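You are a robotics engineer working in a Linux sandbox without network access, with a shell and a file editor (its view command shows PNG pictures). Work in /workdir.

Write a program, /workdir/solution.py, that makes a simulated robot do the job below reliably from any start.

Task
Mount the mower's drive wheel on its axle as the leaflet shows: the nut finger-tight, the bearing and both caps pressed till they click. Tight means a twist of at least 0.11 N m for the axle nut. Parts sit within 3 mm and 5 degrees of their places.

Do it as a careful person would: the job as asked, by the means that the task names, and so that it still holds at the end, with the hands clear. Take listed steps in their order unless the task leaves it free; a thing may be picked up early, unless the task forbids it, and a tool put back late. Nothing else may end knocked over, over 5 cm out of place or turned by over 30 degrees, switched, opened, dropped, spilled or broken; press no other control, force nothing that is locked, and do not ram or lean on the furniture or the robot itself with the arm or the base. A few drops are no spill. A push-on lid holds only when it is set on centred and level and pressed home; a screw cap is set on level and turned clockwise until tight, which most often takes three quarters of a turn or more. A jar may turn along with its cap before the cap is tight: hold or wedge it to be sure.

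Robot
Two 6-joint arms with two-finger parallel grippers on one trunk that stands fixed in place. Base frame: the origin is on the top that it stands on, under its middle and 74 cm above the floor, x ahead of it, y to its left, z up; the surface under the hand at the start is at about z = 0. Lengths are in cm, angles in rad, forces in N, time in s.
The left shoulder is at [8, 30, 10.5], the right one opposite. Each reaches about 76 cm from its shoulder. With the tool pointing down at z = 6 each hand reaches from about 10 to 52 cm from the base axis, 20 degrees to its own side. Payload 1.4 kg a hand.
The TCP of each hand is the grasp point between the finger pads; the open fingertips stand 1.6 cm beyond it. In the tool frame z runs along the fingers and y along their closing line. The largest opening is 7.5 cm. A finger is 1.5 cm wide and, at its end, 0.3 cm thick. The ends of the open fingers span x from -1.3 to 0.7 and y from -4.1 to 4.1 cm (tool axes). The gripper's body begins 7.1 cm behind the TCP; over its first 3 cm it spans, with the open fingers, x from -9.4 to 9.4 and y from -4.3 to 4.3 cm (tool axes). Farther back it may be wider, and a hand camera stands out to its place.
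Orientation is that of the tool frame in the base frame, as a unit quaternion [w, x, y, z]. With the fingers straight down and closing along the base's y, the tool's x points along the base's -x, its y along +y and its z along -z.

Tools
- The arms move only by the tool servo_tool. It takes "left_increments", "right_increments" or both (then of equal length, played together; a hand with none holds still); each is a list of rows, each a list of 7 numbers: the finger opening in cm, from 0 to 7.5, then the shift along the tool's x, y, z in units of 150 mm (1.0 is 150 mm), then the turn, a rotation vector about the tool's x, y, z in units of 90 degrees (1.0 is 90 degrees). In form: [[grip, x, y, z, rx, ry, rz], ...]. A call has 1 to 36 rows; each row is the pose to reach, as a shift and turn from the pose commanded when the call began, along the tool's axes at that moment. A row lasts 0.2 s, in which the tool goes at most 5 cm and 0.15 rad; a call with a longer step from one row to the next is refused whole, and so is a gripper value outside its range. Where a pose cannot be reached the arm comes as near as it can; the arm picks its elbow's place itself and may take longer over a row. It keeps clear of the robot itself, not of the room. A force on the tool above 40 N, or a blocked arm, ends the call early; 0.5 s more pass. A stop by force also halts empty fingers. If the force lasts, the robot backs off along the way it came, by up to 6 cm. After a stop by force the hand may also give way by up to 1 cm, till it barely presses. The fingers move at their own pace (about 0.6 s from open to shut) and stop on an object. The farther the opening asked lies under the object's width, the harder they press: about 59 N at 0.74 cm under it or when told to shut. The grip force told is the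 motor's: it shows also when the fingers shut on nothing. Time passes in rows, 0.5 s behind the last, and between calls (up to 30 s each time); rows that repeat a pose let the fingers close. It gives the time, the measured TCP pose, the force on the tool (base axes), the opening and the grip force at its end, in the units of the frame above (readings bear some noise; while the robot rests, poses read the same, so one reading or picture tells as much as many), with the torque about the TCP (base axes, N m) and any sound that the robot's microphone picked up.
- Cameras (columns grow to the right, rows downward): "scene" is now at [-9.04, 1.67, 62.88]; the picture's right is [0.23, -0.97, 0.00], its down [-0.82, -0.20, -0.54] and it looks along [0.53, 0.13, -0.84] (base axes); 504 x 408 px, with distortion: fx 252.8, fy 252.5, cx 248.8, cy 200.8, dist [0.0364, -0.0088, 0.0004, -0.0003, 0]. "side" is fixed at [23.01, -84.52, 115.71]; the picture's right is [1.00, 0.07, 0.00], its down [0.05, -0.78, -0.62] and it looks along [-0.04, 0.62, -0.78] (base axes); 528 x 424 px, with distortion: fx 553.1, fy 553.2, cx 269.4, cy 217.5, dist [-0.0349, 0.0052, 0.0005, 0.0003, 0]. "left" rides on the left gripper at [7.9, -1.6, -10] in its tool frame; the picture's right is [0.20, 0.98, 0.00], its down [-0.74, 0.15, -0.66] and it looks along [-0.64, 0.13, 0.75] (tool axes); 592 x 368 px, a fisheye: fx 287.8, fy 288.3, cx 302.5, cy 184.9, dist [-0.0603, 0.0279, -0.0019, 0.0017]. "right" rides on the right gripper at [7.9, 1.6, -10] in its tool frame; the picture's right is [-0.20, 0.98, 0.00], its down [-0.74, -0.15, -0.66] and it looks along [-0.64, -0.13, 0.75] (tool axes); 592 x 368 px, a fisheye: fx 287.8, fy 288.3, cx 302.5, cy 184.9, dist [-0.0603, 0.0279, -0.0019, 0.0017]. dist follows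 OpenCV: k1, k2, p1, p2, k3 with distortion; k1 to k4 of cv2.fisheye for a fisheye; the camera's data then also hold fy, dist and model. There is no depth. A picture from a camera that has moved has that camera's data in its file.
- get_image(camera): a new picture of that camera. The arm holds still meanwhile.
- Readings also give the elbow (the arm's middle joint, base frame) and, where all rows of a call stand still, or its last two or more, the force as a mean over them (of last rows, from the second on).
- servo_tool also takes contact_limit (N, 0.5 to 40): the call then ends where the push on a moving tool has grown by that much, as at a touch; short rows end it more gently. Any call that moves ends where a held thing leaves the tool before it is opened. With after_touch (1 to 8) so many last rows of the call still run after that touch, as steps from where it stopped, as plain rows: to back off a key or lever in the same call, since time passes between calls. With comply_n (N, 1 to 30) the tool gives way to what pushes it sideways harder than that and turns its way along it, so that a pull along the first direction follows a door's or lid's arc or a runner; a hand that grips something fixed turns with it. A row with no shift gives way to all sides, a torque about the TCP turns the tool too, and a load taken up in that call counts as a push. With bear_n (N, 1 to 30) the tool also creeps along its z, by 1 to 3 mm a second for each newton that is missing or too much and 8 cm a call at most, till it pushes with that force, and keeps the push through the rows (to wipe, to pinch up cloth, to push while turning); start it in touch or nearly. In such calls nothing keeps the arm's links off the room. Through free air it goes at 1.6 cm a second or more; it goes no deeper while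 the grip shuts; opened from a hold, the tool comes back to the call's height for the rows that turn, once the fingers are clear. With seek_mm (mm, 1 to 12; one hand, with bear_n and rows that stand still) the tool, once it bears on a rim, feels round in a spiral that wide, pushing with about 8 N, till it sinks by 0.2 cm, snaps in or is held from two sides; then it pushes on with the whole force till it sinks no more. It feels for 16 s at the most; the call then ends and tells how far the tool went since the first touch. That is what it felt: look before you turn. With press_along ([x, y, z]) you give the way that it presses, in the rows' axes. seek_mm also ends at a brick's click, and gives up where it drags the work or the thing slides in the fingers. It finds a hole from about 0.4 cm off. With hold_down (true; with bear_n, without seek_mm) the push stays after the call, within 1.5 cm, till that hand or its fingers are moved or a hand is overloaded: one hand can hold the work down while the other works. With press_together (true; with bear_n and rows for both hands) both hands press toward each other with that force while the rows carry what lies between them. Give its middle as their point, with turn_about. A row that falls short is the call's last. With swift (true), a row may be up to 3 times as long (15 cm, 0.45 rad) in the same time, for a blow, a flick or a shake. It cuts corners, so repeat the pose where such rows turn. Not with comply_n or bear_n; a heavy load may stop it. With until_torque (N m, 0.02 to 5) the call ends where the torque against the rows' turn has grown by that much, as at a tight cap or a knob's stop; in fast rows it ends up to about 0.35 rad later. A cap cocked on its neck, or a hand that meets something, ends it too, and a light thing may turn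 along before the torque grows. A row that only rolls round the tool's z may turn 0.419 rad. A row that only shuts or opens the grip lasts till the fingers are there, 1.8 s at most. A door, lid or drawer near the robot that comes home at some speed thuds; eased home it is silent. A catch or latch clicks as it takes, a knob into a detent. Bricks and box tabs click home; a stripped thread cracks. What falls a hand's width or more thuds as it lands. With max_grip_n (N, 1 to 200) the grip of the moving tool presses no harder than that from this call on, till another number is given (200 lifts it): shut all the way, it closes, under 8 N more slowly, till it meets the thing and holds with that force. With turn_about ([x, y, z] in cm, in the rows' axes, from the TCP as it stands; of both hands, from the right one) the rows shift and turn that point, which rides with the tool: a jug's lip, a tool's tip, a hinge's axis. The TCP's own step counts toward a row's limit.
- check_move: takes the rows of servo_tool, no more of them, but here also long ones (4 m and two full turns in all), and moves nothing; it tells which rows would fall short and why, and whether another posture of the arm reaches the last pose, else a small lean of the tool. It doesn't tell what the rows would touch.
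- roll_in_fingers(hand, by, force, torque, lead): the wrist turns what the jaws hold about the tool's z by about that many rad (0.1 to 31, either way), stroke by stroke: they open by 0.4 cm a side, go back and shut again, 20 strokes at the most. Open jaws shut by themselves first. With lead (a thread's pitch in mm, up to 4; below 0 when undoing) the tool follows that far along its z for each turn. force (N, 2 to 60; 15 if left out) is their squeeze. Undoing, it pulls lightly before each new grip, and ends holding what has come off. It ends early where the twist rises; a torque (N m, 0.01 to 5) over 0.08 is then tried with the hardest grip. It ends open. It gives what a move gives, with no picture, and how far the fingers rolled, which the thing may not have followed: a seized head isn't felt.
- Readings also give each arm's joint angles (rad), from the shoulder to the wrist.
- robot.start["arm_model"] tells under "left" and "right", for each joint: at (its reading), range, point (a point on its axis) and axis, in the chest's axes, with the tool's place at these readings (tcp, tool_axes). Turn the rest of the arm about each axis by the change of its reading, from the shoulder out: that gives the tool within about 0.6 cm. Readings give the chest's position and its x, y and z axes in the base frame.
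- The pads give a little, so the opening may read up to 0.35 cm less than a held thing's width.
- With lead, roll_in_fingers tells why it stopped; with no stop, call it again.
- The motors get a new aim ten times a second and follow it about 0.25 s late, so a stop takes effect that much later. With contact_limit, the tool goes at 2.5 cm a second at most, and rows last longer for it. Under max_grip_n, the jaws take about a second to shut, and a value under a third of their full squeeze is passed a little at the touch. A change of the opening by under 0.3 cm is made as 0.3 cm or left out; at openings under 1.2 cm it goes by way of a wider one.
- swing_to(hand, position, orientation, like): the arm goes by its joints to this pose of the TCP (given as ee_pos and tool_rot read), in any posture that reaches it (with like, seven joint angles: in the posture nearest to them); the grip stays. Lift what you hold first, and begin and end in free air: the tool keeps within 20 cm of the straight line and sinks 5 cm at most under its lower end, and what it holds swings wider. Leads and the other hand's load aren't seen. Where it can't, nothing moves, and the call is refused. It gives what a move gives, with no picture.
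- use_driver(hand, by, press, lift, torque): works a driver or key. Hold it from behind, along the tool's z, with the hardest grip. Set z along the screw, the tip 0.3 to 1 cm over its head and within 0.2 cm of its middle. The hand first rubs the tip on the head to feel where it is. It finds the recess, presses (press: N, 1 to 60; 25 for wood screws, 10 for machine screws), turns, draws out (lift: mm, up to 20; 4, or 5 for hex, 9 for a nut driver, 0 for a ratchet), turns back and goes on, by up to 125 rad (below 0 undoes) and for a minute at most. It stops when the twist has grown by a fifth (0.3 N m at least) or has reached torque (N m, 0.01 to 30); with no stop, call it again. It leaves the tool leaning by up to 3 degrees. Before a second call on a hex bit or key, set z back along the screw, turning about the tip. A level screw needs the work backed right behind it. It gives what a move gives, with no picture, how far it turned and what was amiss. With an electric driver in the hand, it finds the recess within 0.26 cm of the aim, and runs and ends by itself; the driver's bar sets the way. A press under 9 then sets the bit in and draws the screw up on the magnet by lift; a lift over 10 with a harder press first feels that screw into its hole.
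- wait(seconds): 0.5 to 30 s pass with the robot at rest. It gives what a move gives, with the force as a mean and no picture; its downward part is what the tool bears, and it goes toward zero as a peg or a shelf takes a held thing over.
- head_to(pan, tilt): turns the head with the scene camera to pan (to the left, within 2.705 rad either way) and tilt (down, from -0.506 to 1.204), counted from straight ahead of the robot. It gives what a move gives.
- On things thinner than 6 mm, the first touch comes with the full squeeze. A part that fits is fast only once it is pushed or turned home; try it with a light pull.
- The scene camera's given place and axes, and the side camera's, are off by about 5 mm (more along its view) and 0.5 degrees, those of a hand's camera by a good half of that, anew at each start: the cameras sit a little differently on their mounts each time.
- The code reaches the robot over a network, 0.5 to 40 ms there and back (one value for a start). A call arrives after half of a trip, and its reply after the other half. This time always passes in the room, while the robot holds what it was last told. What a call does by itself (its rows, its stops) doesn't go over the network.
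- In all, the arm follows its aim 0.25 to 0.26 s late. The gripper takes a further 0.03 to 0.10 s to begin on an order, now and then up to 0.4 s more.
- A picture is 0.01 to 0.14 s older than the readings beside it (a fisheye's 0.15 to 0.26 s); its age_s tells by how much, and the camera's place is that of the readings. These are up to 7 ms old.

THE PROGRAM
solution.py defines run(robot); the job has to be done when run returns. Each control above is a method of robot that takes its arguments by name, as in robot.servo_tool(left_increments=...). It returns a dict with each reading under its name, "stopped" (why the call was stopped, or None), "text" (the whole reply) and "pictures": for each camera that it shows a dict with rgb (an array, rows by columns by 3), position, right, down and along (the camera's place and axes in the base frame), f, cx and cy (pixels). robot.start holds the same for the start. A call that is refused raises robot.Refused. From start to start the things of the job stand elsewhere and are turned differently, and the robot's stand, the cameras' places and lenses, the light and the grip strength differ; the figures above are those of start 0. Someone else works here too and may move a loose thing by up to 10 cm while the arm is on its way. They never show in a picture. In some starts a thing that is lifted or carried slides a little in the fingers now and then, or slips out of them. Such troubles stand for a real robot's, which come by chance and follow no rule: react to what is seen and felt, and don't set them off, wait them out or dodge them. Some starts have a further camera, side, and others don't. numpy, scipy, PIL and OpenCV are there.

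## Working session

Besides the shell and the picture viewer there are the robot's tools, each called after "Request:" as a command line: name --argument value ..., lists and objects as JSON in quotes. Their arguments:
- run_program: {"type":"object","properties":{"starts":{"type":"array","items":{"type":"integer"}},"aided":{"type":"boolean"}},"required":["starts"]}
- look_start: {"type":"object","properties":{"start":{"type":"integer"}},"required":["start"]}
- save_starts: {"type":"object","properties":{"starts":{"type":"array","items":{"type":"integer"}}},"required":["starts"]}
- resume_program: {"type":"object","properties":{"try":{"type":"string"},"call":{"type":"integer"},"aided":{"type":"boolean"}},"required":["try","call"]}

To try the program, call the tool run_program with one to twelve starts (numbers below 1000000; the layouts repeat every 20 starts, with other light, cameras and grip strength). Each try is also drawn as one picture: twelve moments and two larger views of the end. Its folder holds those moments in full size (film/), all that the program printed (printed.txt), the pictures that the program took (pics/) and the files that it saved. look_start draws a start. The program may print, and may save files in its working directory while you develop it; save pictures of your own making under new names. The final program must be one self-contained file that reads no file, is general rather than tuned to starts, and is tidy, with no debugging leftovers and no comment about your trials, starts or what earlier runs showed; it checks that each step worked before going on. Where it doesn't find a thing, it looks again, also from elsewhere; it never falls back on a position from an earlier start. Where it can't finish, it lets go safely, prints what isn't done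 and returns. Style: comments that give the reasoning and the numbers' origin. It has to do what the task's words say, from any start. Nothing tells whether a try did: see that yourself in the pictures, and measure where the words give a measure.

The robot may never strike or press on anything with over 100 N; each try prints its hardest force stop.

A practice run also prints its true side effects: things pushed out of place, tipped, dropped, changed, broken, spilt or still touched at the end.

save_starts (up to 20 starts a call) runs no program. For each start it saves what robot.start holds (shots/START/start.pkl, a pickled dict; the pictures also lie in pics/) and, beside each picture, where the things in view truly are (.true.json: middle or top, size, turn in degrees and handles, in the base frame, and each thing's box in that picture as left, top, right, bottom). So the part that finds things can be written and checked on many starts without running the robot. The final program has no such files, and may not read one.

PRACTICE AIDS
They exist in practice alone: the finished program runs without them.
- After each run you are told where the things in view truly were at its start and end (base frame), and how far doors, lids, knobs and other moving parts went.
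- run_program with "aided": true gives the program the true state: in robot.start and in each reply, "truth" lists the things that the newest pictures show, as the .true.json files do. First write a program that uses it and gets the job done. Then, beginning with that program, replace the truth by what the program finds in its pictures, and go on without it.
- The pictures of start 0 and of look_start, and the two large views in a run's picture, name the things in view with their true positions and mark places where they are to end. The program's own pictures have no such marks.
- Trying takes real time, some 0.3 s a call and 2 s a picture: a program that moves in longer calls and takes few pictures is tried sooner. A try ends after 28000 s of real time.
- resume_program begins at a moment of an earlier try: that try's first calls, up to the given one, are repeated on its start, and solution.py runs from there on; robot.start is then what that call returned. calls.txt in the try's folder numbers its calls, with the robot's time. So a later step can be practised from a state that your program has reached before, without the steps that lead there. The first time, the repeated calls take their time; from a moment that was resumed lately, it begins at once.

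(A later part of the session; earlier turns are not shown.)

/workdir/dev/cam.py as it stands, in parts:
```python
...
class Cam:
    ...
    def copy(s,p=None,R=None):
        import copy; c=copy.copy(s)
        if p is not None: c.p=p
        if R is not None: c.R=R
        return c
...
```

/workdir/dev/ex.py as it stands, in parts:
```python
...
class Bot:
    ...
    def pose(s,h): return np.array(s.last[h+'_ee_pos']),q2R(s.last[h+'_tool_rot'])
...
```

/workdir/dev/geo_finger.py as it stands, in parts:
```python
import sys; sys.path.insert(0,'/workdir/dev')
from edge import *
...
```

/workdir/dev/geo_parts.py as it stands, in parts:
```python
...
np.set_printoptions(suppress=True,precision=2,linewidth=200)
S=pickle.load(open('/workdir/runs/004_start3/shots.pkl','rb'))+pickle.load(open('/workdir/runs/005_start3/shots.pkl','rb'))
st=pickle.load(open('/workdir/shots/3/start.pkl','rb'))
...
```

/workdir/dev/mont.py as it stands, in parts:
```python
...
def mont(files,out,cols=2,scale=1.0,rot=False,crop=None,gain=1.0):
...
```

```bash
cd /workdir; cat shots/3/pics/000_left.json; echo; python3 - <<'E'
import pickle,numpy as np
S=pickle.load(open('runs/005_start3/shots.pkl','rb'))
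s=S[3]; print({k:v for k,v in s['pic'].items() if k!='rgb'}); print(s['last'])
E
cat runs/006_start3/calls.txt | head -5; tail -5 runs/006_start3/log.txt | cut -c1-600; python3 -c "import scipy,cv2,numpy; print(scipy.__version__,cv2.__version__,numpy.__version__)"
```

```text
{"position": [31.98, 28.01, 21.81], "right": [-0.2028, 0.9792, -0.0045], "down": [0.752, 0.1587, 0.6398], "along": [0.6272, 0.1264, -0.7686], "f": 287.8, "cx": 302.5, "cy": 184.9, "fy": 288.3, "dist": [-0.0603, 0.0279, -0.0019, 0.0017], "model": "fisheye", "age_s": 0.201}
{'position': array([29.29, 13.7 , 23.22]), 'right': array([-0.3283,  0.9314, -0.1571]), 'down': array([0.6446, 0.3425, 0.6836]), 'along': array([ 0.6904,  0.1232, -0.7128]), 'f': 287.8, 'cx': 302.5, 'cy': 184.9, 'fy': 288.3, 'dist': array([-0.0603,  0.0279, -0.0019,  0.0017]), 'model': 'fisheye', 'age_s': 0.218}
{'stopped': None, 'time_s': 7.7, 'left_ee_pos': [37.76, 15.14, 13.63], 'left_tool_rot': [0.045, -0.069, 0.994, -0.069], 'left_force': [-4.2, 1.8, -2.1], 'left_mean force': [-3.35, 1.59, -1.5], 'left_torque': [0.05, 0.0, 0.03], 'left_opening': 7.49, 'left_gripper_force': 0.2, 'left_joint angles': [0.337, 0.323, 0.0, 1.401, 1.279, 1.478, 0.482], 'left_elbow': [15.79, 26.61, 35.5], 'right_ee_pos': [39.71, -29.6, 12.09], 'right_tool_rot': [-0.015, 0.002, 1.0, 0.003], 'right_force': [0.3, 0.2, 0.4], 'right_mean force': [0.0, -0.15, -0.02], 'right_torque': [0.01, 0.0, -0.02], 'right_opening': 7.49, 'right_gripper_force': 0.1, 'right_joint angles': [0.007, 0.457, 0.0, 1.283, 1.431, 1.566, 0.012], 'right_elbow': [19.7, -29.91, 34.18], 'chest position': [-0.01, -0.01, 10.5], 'chest axes': [[1.0, 0.0, 0.0], [0.0, 1.0, 0.0], [0.0, 0.0, 1.0]], 'head pan, tilt': [0.063, 1.04]}
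1 1.4 s swing_to
2 2.7 s servo_tool
3 3.8 s servo_tool
4 4.9 s servo_tool
5 6.0 s servo_tool
left joints allow a turn about the tool's z of: [2.094, -2.094]
chest position: [-0.01, -0.01, 10.5]
chest axes: [[1.0, 0.0, 0.0002], [0.0, 1.0, 0.0001], [-0.0002, -0.0001, 1.0]]
head pan, tilt: [0.063, 1.04]
  97.8 left move {} p=[19.9   8.22  2.16] err=[-0.1   0.33 -3.57] aerr=[ 0.9  0.6 -0.2] F=[-2.37, 2.44, -1.63] T=[-0.04, 0.05, 0.04] op=0.0 gf=39.0 stop=None []
1.16.1 4.12.0 2.3.5
```

```bash
cd /workdir; python3 - <<'E'
import sys; sys.path.insert(0,'dev')
from mont import mont
import cv2,glob
ims=[cv2.imread(f'shots/{s}/pics/000_scene.png')[20:330] for s in range(0,12)]
mont(ims,'/tmp/a.png',3,gain=1.3,scale=1.2)
E
```

```text
(no output)
```

View /tmp/a.png

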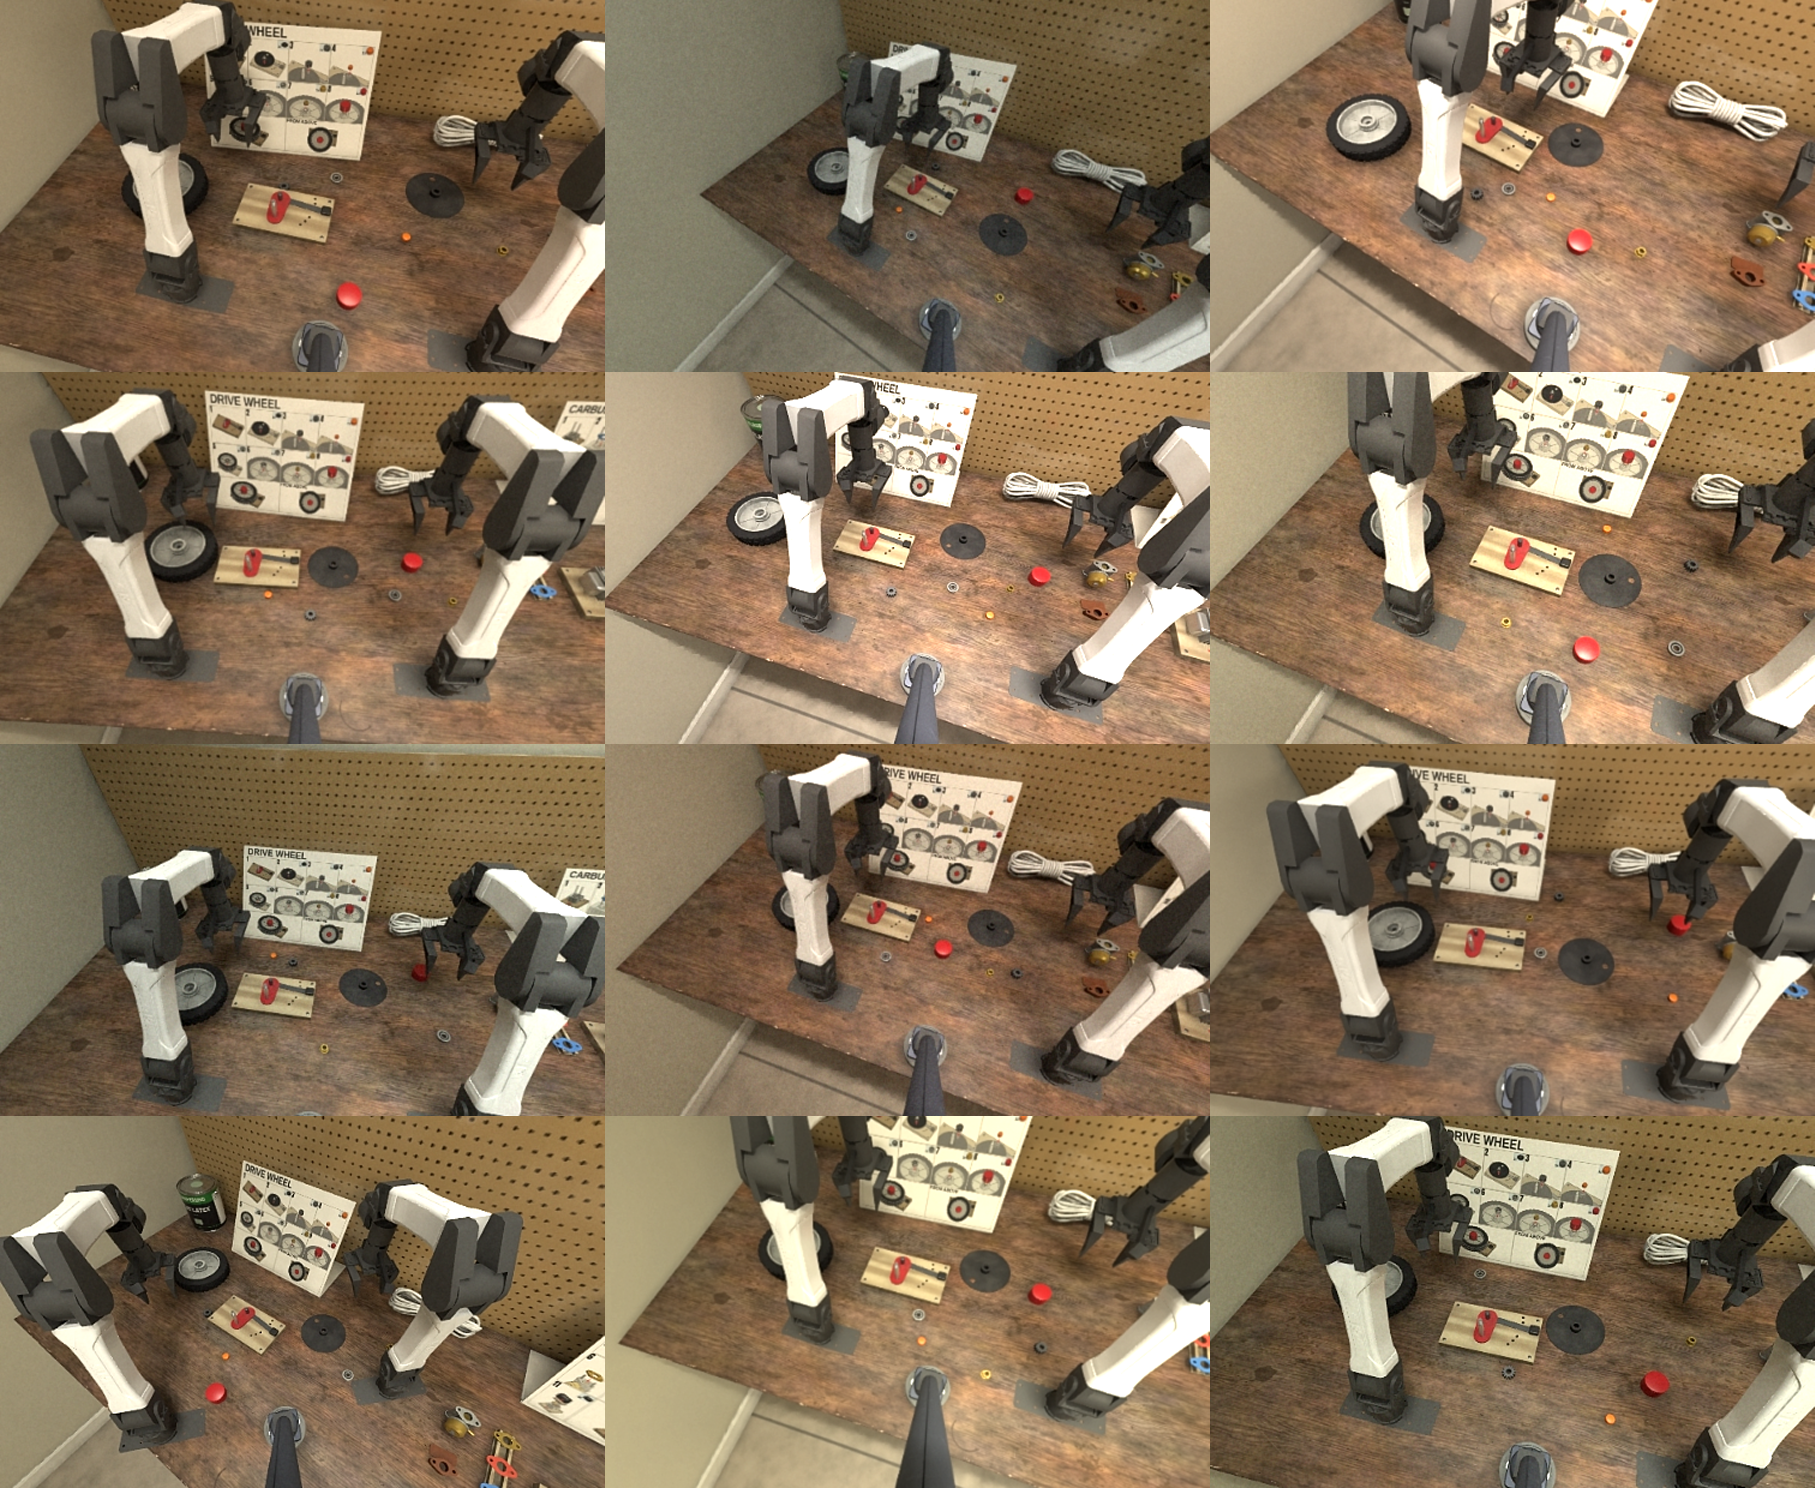

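```bash
mkdir -p /workdir/src && cd /workdir/src && cat > a_geometry.py <<'E'
import cv2
import numpy as np
from scipy.optimize import least_squares
from scipy.spatial.transform import Rotation

# ---------------------------------------------------------------- poses (4 x 4 matrices, cm)

UP = np.array([0., 0., 1.])
inv = np.linalg.inv
norm = np.linalg.norm
rad = np.radians


class Trouble(Exception):
    """A step did not work; the text says what was seen."""


def frame(shift=(0, 0, 0), turn=(0, 0, 0)):
    """Pose from a shift and a rotation vector; both may be stacked."""
    shift, turn = np.broadcast_arrays(np.asarray(shift, float), np.asarray(turn, float))
    T = np.zeros(shift.shape[:-1] + (4, 4))
    T[..., :3, :3] = Rotation.from_rotvec(turn.reshape(-1, 3).copy()).as_matrix().reshape(shift.shape + (3,))
    T[..., :3, 3] = shift
    T[..., 3, 3] = 1
    return T


def twist(T):
    """Shift and rotation vector of a pose: the inverse of frame()."""
    turn = Rotation.from_matrix(T[..., :3, :3].reshape(-1, 3, 3)).as_rotvec()
    return np.concatenate([T[..., :3, 3], turn.reshape(T.shape[:-2] + (3,))], -1)


def nudge(x):
    return frame(x[..., :3], x[..., 3:])


def put(T, points):
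    """Points carried by a pose (or by each of a stack of poses)."""
    return points @ T[..., :3, :3].swapaxes(-1, -2) + T[..., None, :3, 3]


def flat(x, y, yaw=0., z=0.):
    return frame((x, y, z), yaw * UP)


def raised(T, height):
    return frame(np.multiply.outer(height, UP)) @ T


def yaw_of(T):
    return np.arctan2(T[..., 1, 0], T[..., 0, 0])


def wrap(angle):
    return (angle + np.pi) % (2 * np.pi) - np.pi


def ring(radius, z, count=16):
    a = np.arange(count) * 2 * np.pi / count
    return np.c_[radius * np.cos(a), radius * np.sin(a), np.full(count, z)]


# ---------------------------------------------------------------- cameras

class Camera:
    """One picture with its lens and the pose it was taken from."""

    def __init__(self, picture):
        self.rgb = picture['rgb'].astype(np.float32)
        self.pose = frame(picture['position'], Rotation.from_matrix(
            np.array([picture['right'], picture['down'], picture['along']]).T).as_rotvec())
        self.focal = np.array([picture['f'], picture.get('fy', picture['f'])])
        self.centre = np.array([picture['cx'], picture['cy']])
        self.dist = np.array(picture['dist'])
        self.fisheye = picture['model'] == 'fisheye'
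        self.hidden = np.zeros(self.rgb.shape[:2], np.uint8)

    def project(self, points):
        X = (points - self.pose[:3, 3]) @ self.pose[:3, :3]
        k = self.dist
        if self.fisheye:
            r = np.hypot(X[..., 0], X[..., 1]) + 1e-9
            t = np.minimum(np.arctan2(r, X[..., 2]), 1.5)
            xy = X[..., :2] * (t * np.polyval([*k[::-1], 1], t * t) / r)[..., None]
        else:
            x, y = np.moveaxis(X[..., :2] / np.maximum(X[..., 2:], 1e-3), -1, 0)
            r2 = np.minimum(x * x + y * y, 4)
            d = np.polyval([k[4], k[1], k[0], 1], r2)
            xy = np.stack([x * d + 2 * k[2] * x * y + k[3] * (r2 + 2 * x * x),
                           y * d + k[2] * (r2 + 2 * y * y) + 2 * k[3] * x * y], -1)
        return xy * self.focal + self.centre

    def eye(self, T):
        """Where the camera is, in the frame of a thing."""
        return (inv(T) @ self.pose)[:3, 3]

    def hide(self, bodies):
        """Marks the pixels that convex bodies (lists of points) cover."""
        for points in bodies:
            uv = np.clip(self.project(points), -3000, 3000)
            cv2.fillConvexPoly(self.hidden, cv2.convexHull(uv.round().astype(np.int32)), 1)

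    def sees(self, uv):
        rows, columns = self.hidden.shape
        u, v = np.moveaxis(uv.round().astype(int), -1, 0)
        inside = (u > 3) & (u < columns - 4) & (v > 3) & (v < rows - 4)
        if self.fisheye:                     # the lens's circle ends 60 degrees off its axis
            inside &= norm((uv - self.centre) / self.focal, axis=-1) < 0.97
        return inside & (self.hidden[v.clip(0, rows - 1), u.clip(0, columns - 1)] == 0)


def sample(image, uv, how=cv2.INTER_LINEAR):
    uv = uv.astype(np.float32)
    return cv2.remap(image, uv[..., 0], uv[..., 1], how, borderMode=cv2.BORDER_REPLICATE)


# ---------------------------------------------------------------- edge models
# A model is a table of edge points: place, tangent, outward direction, and the colour by which
# the inside outshines the outside (all zero: any change of colour counts).

LIGHT = np.full(3, 1 / 3)
DARK = -LIGHT
RED = np.array([1, -.7, -.3])
ORANGE = np.array([1., 0, -1])
BRASS = np.array([.2, .8, -1])
GREY = np.array([-1., 0, 1])
ANY = np.zeros(3)


def arc(radius, z, colour, count, middle=0., half=np.pi, at=(0, 0)):
    a = middle + half * (2 * (np.arange(count) + .5) / count - 1)
    out = np.c_[np.cos(a), np.sin(a), 0 * a]
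    return np.c_[radius * out + (*at, z), np.cross(UP, out), out, np.tile(colour, (count, 1))]


def edge(a, b, out, colour, count):
    a, b = np.array(a, float), np.array(b, float)
    points = a + np.outer((np.arange(count) + .5) / count, b - a)
    return np.c_[points, np.tile(np.r_[(b - a) / norm(b - a), out, colour], (count, 1))]


def flanks(radius, z0, z1, eye, colour, count, at=(0, 0)):
    """The two sides of an upright cylinder as seen from the eye."""
    way = eye[:2] - at
    half = np.arccos(min(radius / norm(way), .99))
    sides = []
    for a in np.arctan2(way[1], way[0]) + np.array([-half, half]):
        out = np.array([np.cos(a), np.sin(a), 0])
        sides.append(edge(radius * out + (*at, z0), radius * out + (*at, z1), out, colour, count))
    return np.concatenate(sides)


def near(radius, z, eye, colour, count, half=1.3):
    return arc(radius, z, colour, count, np.arctan2(eye[1], eye[0]), half)


def far(radius, z, eye, colour, count, half=1.4):
    return near(radius, z, -eye, colour, count, half)


def image_edges(cam, T, model):
    """Pixel, unit tangent and outward unit normal of each model point."""
    uv = cam.project(put(T, model[:, :3]))
    along = cam.project(put(T, model[:, :3] + .01 * model[:, 3:6])) - uv
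    out = cam.project(put(T, model[:, :3] + .01 * model[:, 6:9])) - uv
    along /= norm(along, axis=1, keepdims=True) + 1e-12
    normal = np.c_[along[:, 1], -along[:, 0]]
    return uv, along, normal * np.sign((normal * out).sum(1, keepdims=True))


def contrast(step, colour):
    """How strongly a step in colour (last axis) speaks for edges of these colours."""
    return np.where(colour.any(-1), (step * colour).sum(-1), norm(step, axis=-1) / 1.7)


def measure(cam, T, model, reach):
    """Finds each model edge within `reach` pixels, to a fraction of a pixel."""
    uv, along, normal = image_edges(cam, T, model)
    s = np.arange(-reach - 1, reach + 1.01, .5)
    line = uv[:, None] + s[:, None] * normal[:, None]
    profile = sum(sample(cam.rgb, line + k * along[:, None], cv2.INTER_CUBIC) for k in (-.8, 0, .8)) / 3
    step = contrast(profile[:, :-2] - profile[:, 2:], model[:, None, 9:])
    mid = step[:, 1:-1]
    peaks = np.where((mid >= step[:, :-2]) & (mid >= step[:, 2:]), mid * np.exp(-.5 * (s[2:-2] / reach) ** 2), -1)
    best, each = peaks.argmax(1), np.arange(len(model))
    a, b, c = (step[each, best + k] for k in range(3))
    offset = s[best + 2] + .25 * (a - c) / np.minimum(a - 2 * b + c, -1e-6)
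    seen = cam.sees(uv)
    return uv + offset[:, None] * normal, normal, seen, seen & (peaks.max(1) > 0) & (b > 2)


def scan(cam, T, model, shifts, blur=1.2):
    """The best of many shifts (base frame) of a model, with its mean edge strength (0 to 1)."""
    smooth = cv2.GaussianBlur(cam.rgb, (0, 0), blur)
    _, _, normal = image_edges(cam, T, model)
    uv = cam.project(put(T, model[:, :3]) + shifts[:, None])
    step = sample(smooth, uv - .5 * normal) - sample(smooth, uv + .5 * normal)
    strength = np.tanh(contrast(step, model[:, 9:]) / 5) * cam.sees(uv)
    score = strength.mean(1)
    return score.max(), frame(shifts[score.argmax()]) @ T


def lattice(reach, step, heights=(0.,)):
    a = np.arange(-reach, reach + 1e-6, step)
    return np.stack(np.meshgrid(a, a, heights), -1).reshape(-1, 3)


class Fit:
    """A model laid on a picture. `spread` says how far each of the six coordinates may give."""

    def __init__(self, cam, edges, T, spread, reaches=(4, 3, 2, 1.5)):
        x, stiffness = np.zeros(6), np.diag(1 / np.asarray(spread, float) ** 2)
        steps = nudge(1e-4 * np.r_[np.zeros((1, 6)), np.eye(6)])
        for reach in reaches:
            model = edges(cam.eye(T @ nudge(x)))
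            found, normal, seen, good = measure(cam, T @ nudge(x), model, reach)
            for _ in range(3):
                self.pose = T @ nudge(x)
                misses = ((cam.project(put(self.pose @ steps, model[:, :3])) - found) * normal).sum(-1)
                miss, slope = misses[0], (misses[1:] - misses[0]).T / 1e-4
                # Edges are good to half a pixel; those that miss by more count less and less.
                weight = good / (1 + (3 * miss / reach) ** 2) / .5
                self.slope, self.miss = slope * weight[:, None], miss * weight
                x = x - np.linalg.solve(self.slope.T @ self.slope + stiffness,
                                        self.slope.T @ self.miss + stiffness @ x)
        self.agree = good & (np.abs(miss) < .8)
        self.seen = seen.mean()
        self.share = self.agree.sum() / max(seen.sum(), 1)
        self.points = put(self.pose, model[:, :3])  # DBG
E
cat > b_things.py <<'E'


# ---------------------------------------------------------------- the things of the job
# All sizes were measured from pictures of the parts. Each thing's frame stands on its underside,
# on its axis; the base's x runs from the axle to the drive shaft.

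BOARD_TOP = 2.0
ARM_TOP = BOARD_TOP + .47            # the red arm that carries axle and shaft
AXLE_TOP = BOARD_TOP + 6.74
SHAFT_TOP = BOARD_TOP + 2.59
SHAFT_X = 5.0
BOARD_X, BOARD_Y = (-3.994, 8.354), (-12.948, 9.382)


def base_edges(eye):
    (x0, x1), (y0, y1), z, shaft = BOARD_X, BOARD_Y, BOARD_TOP, (SHAFT_X, 0)
    rows = [edge((x0, y0, z), (x0, y1, z), (-1, 0, 0), LIGHT, 30), edge((x1, y0, z), (x1, y1, z), (1, 0, 0), LIGHT, 30),
            edge((x0, y0, z), (x1, y0, z), (0, -1, 0), LIGHT, 16), edge((x0, y1, z), (x1, y1, z), (0, 1, 0), LIGHT, 16),
            arc(2.0, ARM_TOP, RED, 20, np.pi, np.pi / 2), arc(2.4, ARM_TOP, RED, 20, 0, np.pi / 2, shaft),
            flanks(.6, ARM_TOP + .5, AXLE_TOP - 1.6, eye, ANY, 8), axle_tip_edges(eye),
            flanks(.58, ARM_TOP + .3, SHAFT_TOP - .3, eye, ANY, 5, shaft)]
    rows += [arc(.394, z + .07, (-1, 0, .6), 12, at=(x, y)) for x in (-2.91, 7.27) for y in (-11.87, 8.304)]
    # The lever's detent holes lie on a circle round the shaft.
    rows += [arc(.323, z, DARK, 12, at=(SHAFT_X + 8.6 * np.cos(a), 8.6 * np.sin(a)))
             for a in rad([-73.9, -83.9, -111.9, -121.9, -131.9])]
    return np.concatenate(rows)


def axle_tip_edges(eye):
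    return np.concatenate([arc(.4, AXLE_TOP, ANY, 16), flanks(.5, AXLE_TOP - .9, AXLE_TOP - .3, eye, ANY, 3)])


def shield_edges(eye):
    return np.concatenate([arc(7.2, .2, GREY + DARK, 60), arc(.665, .2, LIGHT - GREY, 16, at=(SHAFT_X, 0)),
                           arc(.652, 1.59, DARK, 14), near(1.21, 1.59, eye, LIGHT, 16), near(1.21, .2, eye, DARK, 16)])


def gear_edges(eye):
    rows = [arc(.6, 1.4, DARK, 16)]
    for a in np.arange(13) * 2 * np.pi / 13:
        out, side = np.array([np.cos(a), np.sin(a), 0]), np.array([-np.sin(a), np.cos(a), 0])
        rows += [edge(1.15 * out + s * .192 * side + 1.4 * UP, 1.45 * out + s * .125 * side + 1.4 * UP, s * side, ANY, 2)
                 for s in (-1, 1)]
        rows.append(arc(1.5, 1.4, ANY, 1, a))
    return np.concatenate(rows)


def pinion_cap_edges(eye):
    return np.concatenate([far(.935, .87, eye, ORANGE, 16), near(.935, 0, eye, ORANGE, 16, 1.4),
                           flanks(.935, .2, .7, eye, ORANGE, 3)])


def wheel_edges(eye):
    return np.concatenate([arc(7.275, 4.21, LIGHT, 48), far(6.84, 4.21, eye, DARK, 30, 2.), arc(2.1, 4.4, ANY, 24),
                           arc(1.44, 4.4, DARK, 20), far(.642, 3.5, eye, DARK, 10, 1.5), near(2.51, 3.485, eye, ANY, 12),
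                           near(2.51, 2.9, eye, ANY, 12), near(2.1, 3.485, eye, ANY, 12)])


def bearing_edges(eye):
    return np.concatenate([far(1.59, 1.14, eye, ANY, 24, 1.7), near(1.59, 1.08, eye, ANY, 16), arc(1.177, 1.2, DARK, 24),
                           arc(.849, 1.2, LIGHT, 20), arc(.63, 1.2, ANY, 16), near(1.37, 0, eye, ANY, 10, 1.)])


def nut_edges(eye):
    rows = [arc(.52, 1.2, DARK, 14), near(1.09, .15, eye, BRASS, 16, 1.7)]
    for a in np.arange(6) * np.pi / 3:
        out, side = np.array([np.cos(a), np.sin(a), 0]), np.array([-np.sin(a), np.cos(a), 0])
        middle = .824 * out + 1.15 * UP
        rows.append(edge(middle - .38 * side, middle + .38 * side, out, ANY, 3))
    return np.concatenate(rows)


def hub_cap_edges(eye):
    return np.concatenate([far(2.47, 2.66, eye, RED, 24), near(2.47, 0, eye, RED, 24, 1.4),
                           flanks(2.47, .4, 2.2, eye, RED, 8)])


class Part:
    def __init__(self, name, edges, shape, repeat, width, tips):
        self.name, self.edges = name, edges
        self.shape = shape                   # stacked cylinders: (radius, from z, to z)
        self.repeat = repeat                 # turn after which it looks the same (0: round)
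        self.width, self.tips = width, tips  # width where it is gripped, height of the fingertips there
        self.radius, self.height = max(s[0] for s in shape), max(s[2] for s in shape)

    def bodies(self, T, margin=0.):
        return [put(T, np.r_[ring(r + margin, z0, 24), ring(r + margin, z1, 24)]) for r, z0, z1 in self.shape]


SHIELD = Part('dust shield', shield_edges, [(7.2, 0, .2), (1.21, .2, 1.6)], 2 * np.pi, 2.42, .45)
GEAR = Part('pinion gear', gear_edges, [(1.5, 0, 1.4)], 2 * np.pi / 13, 2.8, .35)
PINION_CAP = Part('pinion cap', pinion_cap_edges, [(.95, 0, 1.)], 0, 1.9, .25)
WHEEL = Part('drive wheel', wheel_edges, [(9.9, 0, 4.4)], 0, 4.2, 3.6)
BEARING = Part('wheel bearing', bearing_edges, [(1.59, 0, 1.2)], 0, 3.1, .6)
NUT = Part('axle nut', nut_edges, [(1.09, 0, 1.2)], np.pi / 3, 1.65, .35)
HUB_CAP = Part('hub cap', hub_cap_edges, [(2.5, 0, 2.9)], 0, 5.0, 1.2)
PARTS = [SHIELD, GEAR, PINION_CAP, WHEEL, BEARING, NUT, HUB_CAP]      # in the leaflet's order

# ---------------------------------------------------------------- the gripper (tool frame)

TIP = 1.55                           # the fingertips stand this far beyond the TCP
# Cuts through a finger: z, least x, greatest x, thickness outward from its pad.
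FINGER_CUTS = [(TIP, -.6, .65, .3), (-1.3, -3.3, .65, .8), (-3.6, -5.6, .7, 1.75), (-6.2, -10.5, 1., 5.)]
FINGER_COLOUR = np.array([-1., -.1, .4])


def finger_edges(opening):
    rows = []
    for s in (-1, 1):
        def at(x, y, z):
            return x, s * (opening / 2 + y), z
        rows += [edge(at(.6, .295, 1.3), at(.6, .634, -.6), (0, s, 0), FINGER_COLOUR, 10),
                 edge(at(.6, .788, -1.3), at(.6, 1.742, -3.6), (0, s, 0), FINGER_COLOUR, 12),
                 edge(at(-.65, -.042, 1.3), at(-3.4, .113, -1.5), (0, -s, 0), FINGER_COLOUR, 14),
                 edge(at(.5, 0, TIP), at(-.3, 0, TIP), (0, -s, 0), FINGER_COLOUR, 5),
                 edge(at(.6, .06, 1.512), at(.6, .2, 1.512), UP, FINGER_COLOUR, 3)]
    return np.concatenate(rows)


def slab(cut0, cut1, count=4):
    """Points on a body between two rectangles (z, x0, x1, y0, y1)."""
    points = []
    for z, x0, x1, y0, y1 in np.linspace(cut0, cut1, 3):
        points += [(x, y, z) for x in np.linspace(x0, x1, count) for y in np.linspace(y0, y1, 2 + int(abs(y1 - y0) / 3))]
    return np.array(points)


def gripper_bodies(opening, margin=0.):
    bodies = []
    for s in (-1, 1):
        cuts = [(z + margin, x0 - margin, x1 + margin, s * (opening / 2 - margin), s * (opening / 2 + y + margin))
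                for z, x0, x1, y in FINGER_CUTS]
        bodies += [slab(a, b) for a, b in zip(cuts, cuts[1:])]
    return bodies + [slab((-6.6, -10.5, 1., -5.5, 5.5), (-10., -10.5, 1., -5.5, 5.5))]


CAMERA_BODY = slab((-7.1, 1., 9.4, -4.3, 4.3), (-10., 1., 9.4, -4.3, 4.3))
E
cd /workdir; cat > /tmp/t.py <<'E'
import sys,pickle; sys.path.insert(0,'/workdir/dev')
exec(open('/workdir/src/a_geometry.py').read()+open('/workdir/src/b_things.py').read())
from mont import mont
S=pickle.load(open('/workdir/runs/005_start3/shots.pkl','rb')); ims=[]
for k in (27,28,29,30,75,78):
    s=S[k]; c=Cam=Camera(s['pic']); h=s['cam']; q=s['last'][h+'_tool_rot']
    T=frame(s['last'][h+'_ee_pos'],Rotation.from_quat(np.roll(q,-1)).as_rotvec()); op=s['last'][h+'_opening']
    print(np.round(twist(inv(T)@c.pose),4))
    sc,T=scan(c,T,finger_edges(op),lattice(.8,.05,(-.4,0,.4)))
    f=Fit(c,lambda e:finger_edges(op),T,[.3]*3+[1e-4]*3); print(sc,f.share,np.round(twist(inv(f.pose)@c.pose),3))
    c.hide([put(f.pose,b) for b in gripper_bodies(op,.1)])
    im=np.clip(c.rgb*1.8,0,255).astype(np.uint8)[...,::-1].copy(); cs,_=cv2.findContours(c.hidden,cv2.RETR_LIST,cv2.CHAIN_APPROX_NONE); cv2.drawContours(im,cs,-1,(0,255,0),1)
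    ims.append(im)
mont(ims,'/tmp/a.png',3,rot=True)
E
python3 /tmp/t.py
```

```text
[  7.8116  -1.6541 -10.0904  -0.5983  -0.4861   1.3055]
0.5187739821568317 0.6590909090909091 [  8.215  -1.343 -10.286  -0.598  -0.486   1.306]
[  7.8053  -1.6551 -10.0852  -0.5993  -0.4876   1.3034]
0.7433945225680386 0.8409090909090909 [  8.204  -1.345 -10.255  -0.599  -0.488   1.303]
[  7.8377  -1.6594 -10.101   -0.599   -0.4858   1.3051]
0.7640451773822415 0.8295454545454546 [  8.106  -1.332 -10.137  -0.599  -0.486   1.305]
[  7.8377  -1.6494 -10.1011  -0.5989  -0.4861   1.306 ]
0.3469584739691257 0.42045454545454547 [  8.738  -1.44  -10.758  -0.599  -0.486   1.306]
[  7.8943   1.5994 -10.1227  -0.5138  -0.6311   1.6895]
0.660567749701769 0.7954545454545454 [ 7.722  1.683 -9.612 -0.514 -0.631  1.69 ]
[  7.8873   1.5937 -10.1055  -0.5124  -0.6313   1.6883]
0.5445847242422766 0.5340909090909091 [  8.664   1.91  -10.707  -0.512  -0.631   1.688]
```

View /tmp/a.png

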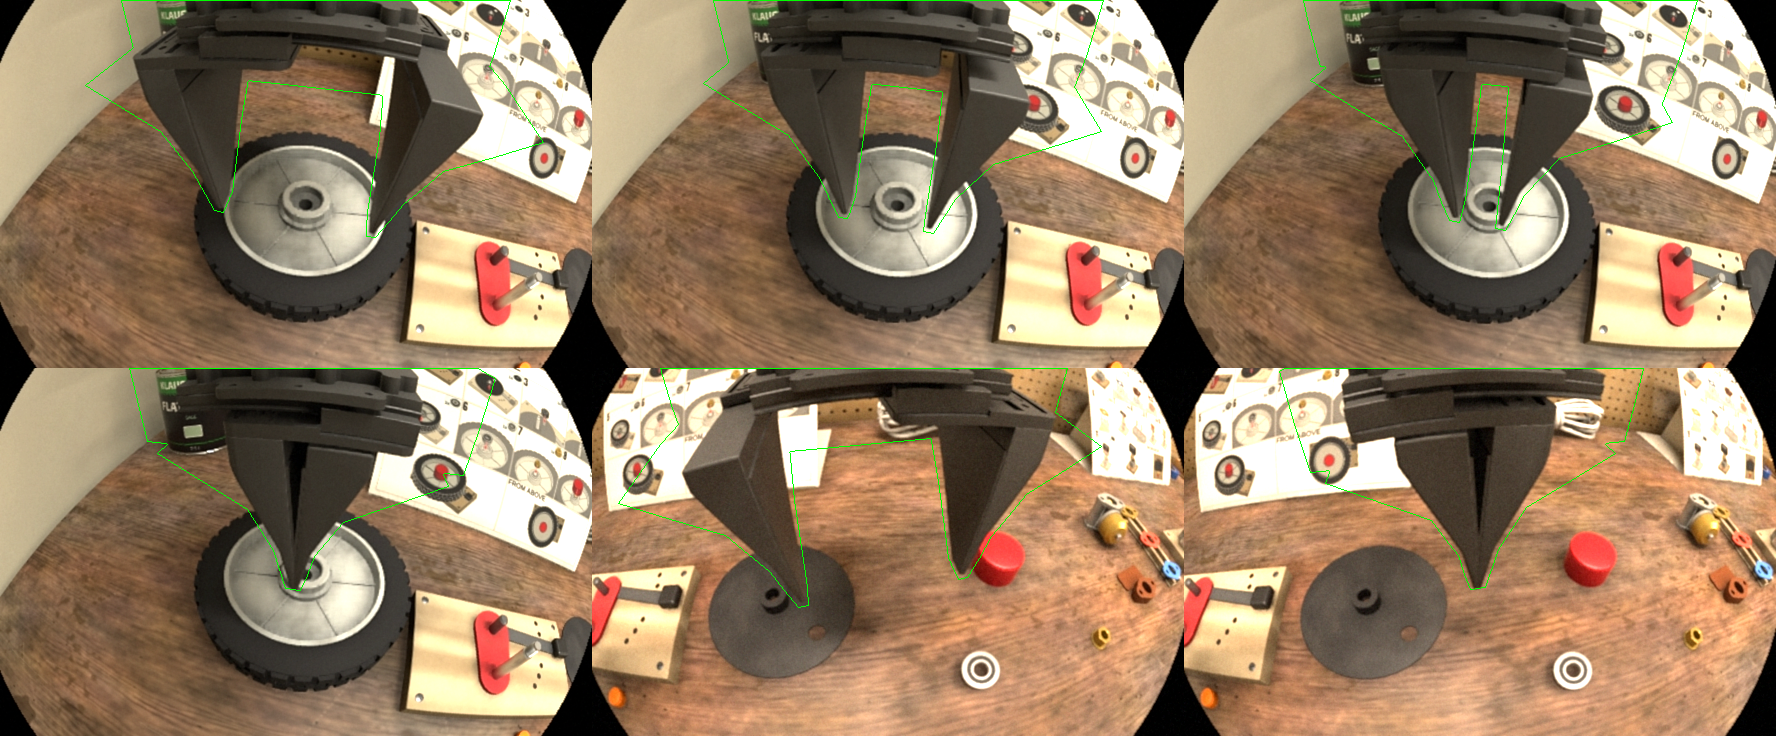

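```bash
cd /workdir; cat > /tmp/t.py <<'E'
import sys,pickle; sys.path.insert(0,'/workdir/dev')
exec(open('/workdir/src/a_geometry.py').read()+open('/workdir/src/b_things.py').read())
from mont import mont
S=pickle.load(open('/workdir/runs/005_start3/shots.pkl','rb')); ims=[]
for k in (72,73,74):
    s=S[k]; c=Camera(s['pic']); h='left' if s['cam']=='right' else 'right'; q=s['last'][h+'_tool_rot']
    T=frame(s['last'][h+'_ee_pos'],Rotation.from_quat(np.roll(q,-1)).as_rotvec()); op=s['last'][h+'_opening']
    print(s['cam'],op,np.round(c.eye(T),1))
    im=cv2.resize(np.clip(c.rgb*2,0,255).astype(np.uint8)[...,::-1],None,fx=1.5,fy=1.5,interpolation=cv2.INTER_CUBIC)
    ims.append(im.copy())
    for b in gripper_bodies(op)+[CAMERA_BODY]:
        for u in c.project(put(T,b)): cv2.circle(im,tuple((u*1.5).astype(int)),1,(0,255,0),-1)
    ims.append(im)
mont(ims,'/tmp/a.png',2,rot=True)
E
python3 /tmp/t.py
```

```text
right 0.0 [  1.6 -32.   -2.5]
right 7.49 [  1.6 -32.1  -2.7]
right 7.49 [-32.4  -1.7  -2.9]
```

View /tmp/a.png

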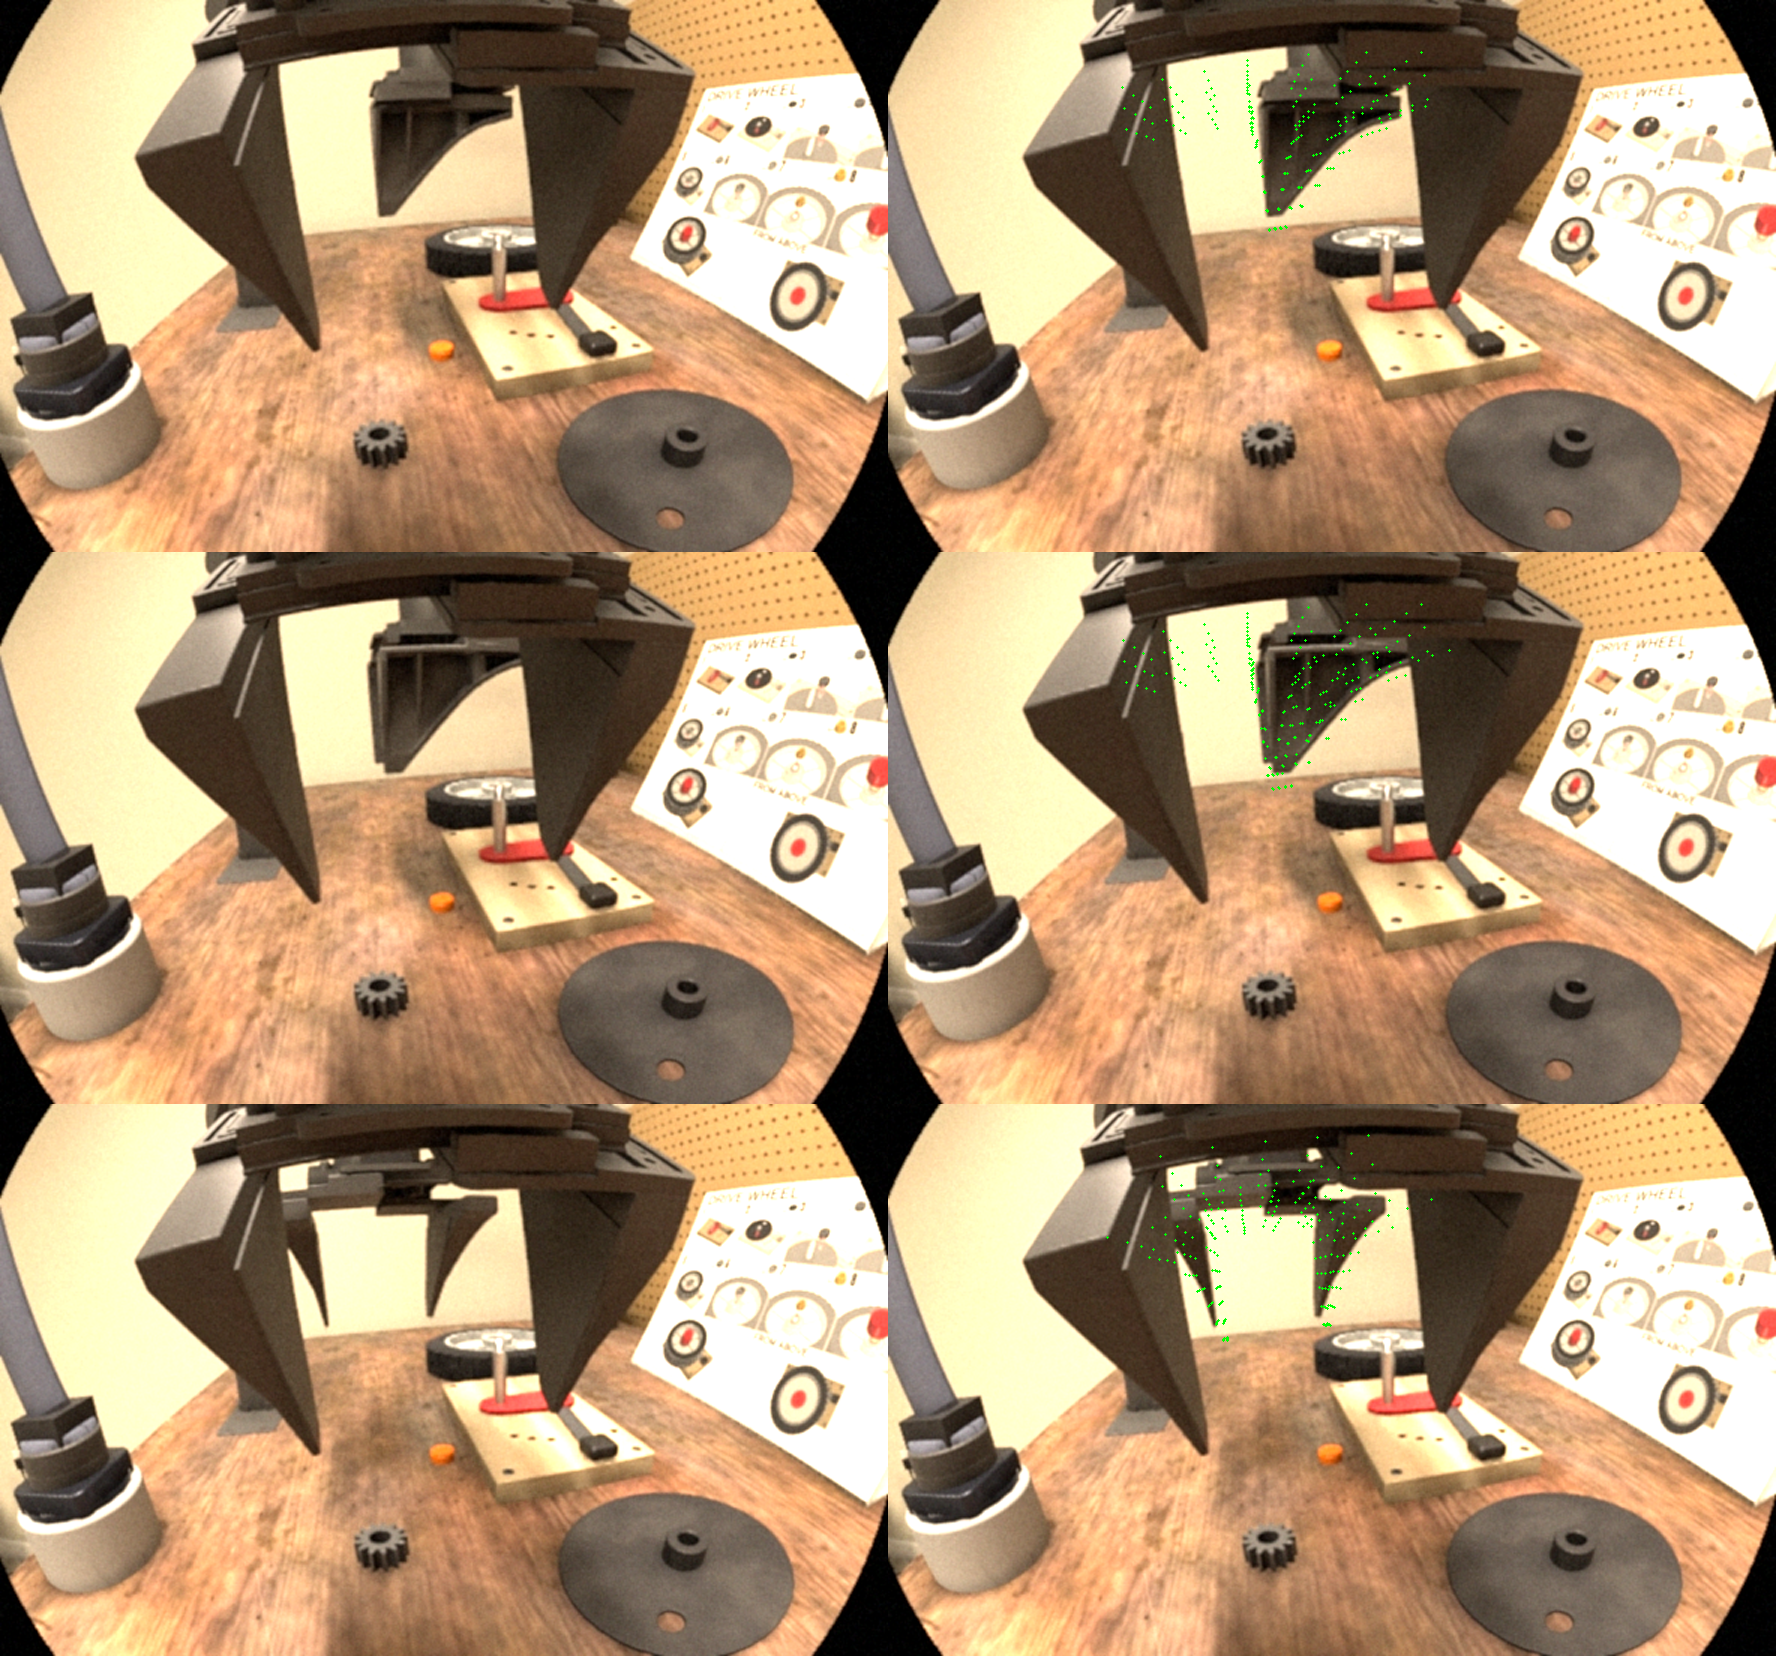

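```bash
cd /workdir; python3 - <<'E'
s=open('src/b_things.py').read()
s=s.replace("(-3.6, -5.6, .7, 1.75), (-6.2, -10.5, 1., 5.)]","(-3.6, -5.6, .7, 1.75), (-6.5, -9.6, .7, 3.9)]")
a=s.index('def slab'); 
s=s[:a]+'''def slab(cut0, cut1, step):
    """Points on the sides of a body between two rectangles (z, x0, x1, y0, y1)."""
    points = []
    for z, x0, x1, y0, y1 in np.linspace(cut0, cut1, 2 + int(abs(cut1[0] - cut0[0]) / step)):
        xs, ys = (np.linspace(a, b, 2 + int(abs(b - a) / step)) for a, b in ((x0, x1), (y0, y1)))
        points += [(x, y, z) for x in xs for y in (y0, y1)] + [(x, y, z) for x in (x0, x1) for y in ys[1:-1]]
    return np.array(points)


def finger_bodies(opening, margin=0.):
    bodies = []
    for s in (-1, 1):
        cuts = [(z + margin, x0 - margin, x1 + margin, s * (opening / 2 - margin), s * (opening / 2 + y + margin))
                for z, x0, x1, y in FINGER_CUTS]
        bodies += [slab(a, b, 1.1) for a, b in zip(cuts, cuts[1:])]
    return bodies


PALM = slab((-7., -9.6, 1., -5.5, 5.5), (-10., -9.6, 1., -5.5, 5.5), 2.5)
WRIST = np.r_[slab((-7.1, 1., 9.4, -4.3, 4.3), (-10., 1., 9.4, -4.3, 4.3), 3.1),      # with the camera
              slab((-14., -8.4, 0., -4., 4.), (-24., -8.4, 0., -4., 4.), 5.1)]
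'''
open('src/b_things.py','w').write(s)
E
cat > /tmp/t.py <<'E'
import sys,pickle; sys.path.insert(0,'/workdir/dev')
exec(open('/workdir/src/a_geometry.py').read()+open('/workdir/src/b_things.py').read())
S=pickle.load(open('/workdir/runs/005_start3/shots.pkl','rb'))+pickle.load(open('/workdir/runs/004_start3/shots.pkl','rb'))
for h in('left','right'):
    X=[]
    for s in S:
        if s['cam']!=h: continue
        c=Camera(s['pic']); q=s['last'][h+'_tool_rot']
        T=frame(s['last'][h+'_ee_pos'],Rotation.from_quat(np.roll(q,-1)).as_rotvec()); X.append(twist(inv(T)@c.pose))
    print(np.round(np.mean(X,0),4),np.round(np.std(X,0),4))
print(sum(len(b) for b in finger_bodies(3)),len(PALM),len(WRIST))
E
python3 /tmp/t.py
```

```text
[  7.8234  -1.6391 -10.0801  -0.5987  -0.487    1.3041] [0.0302 0.0326 0.0202 0.0009 0.0011 0.001 ]
[  7.8568   1.6265 -10.1015  -0.5139  -0.632    1.6901] [0.0294 0.0204 0.0185 0.0014 0.0013 0.001 ]
348 60 48
```

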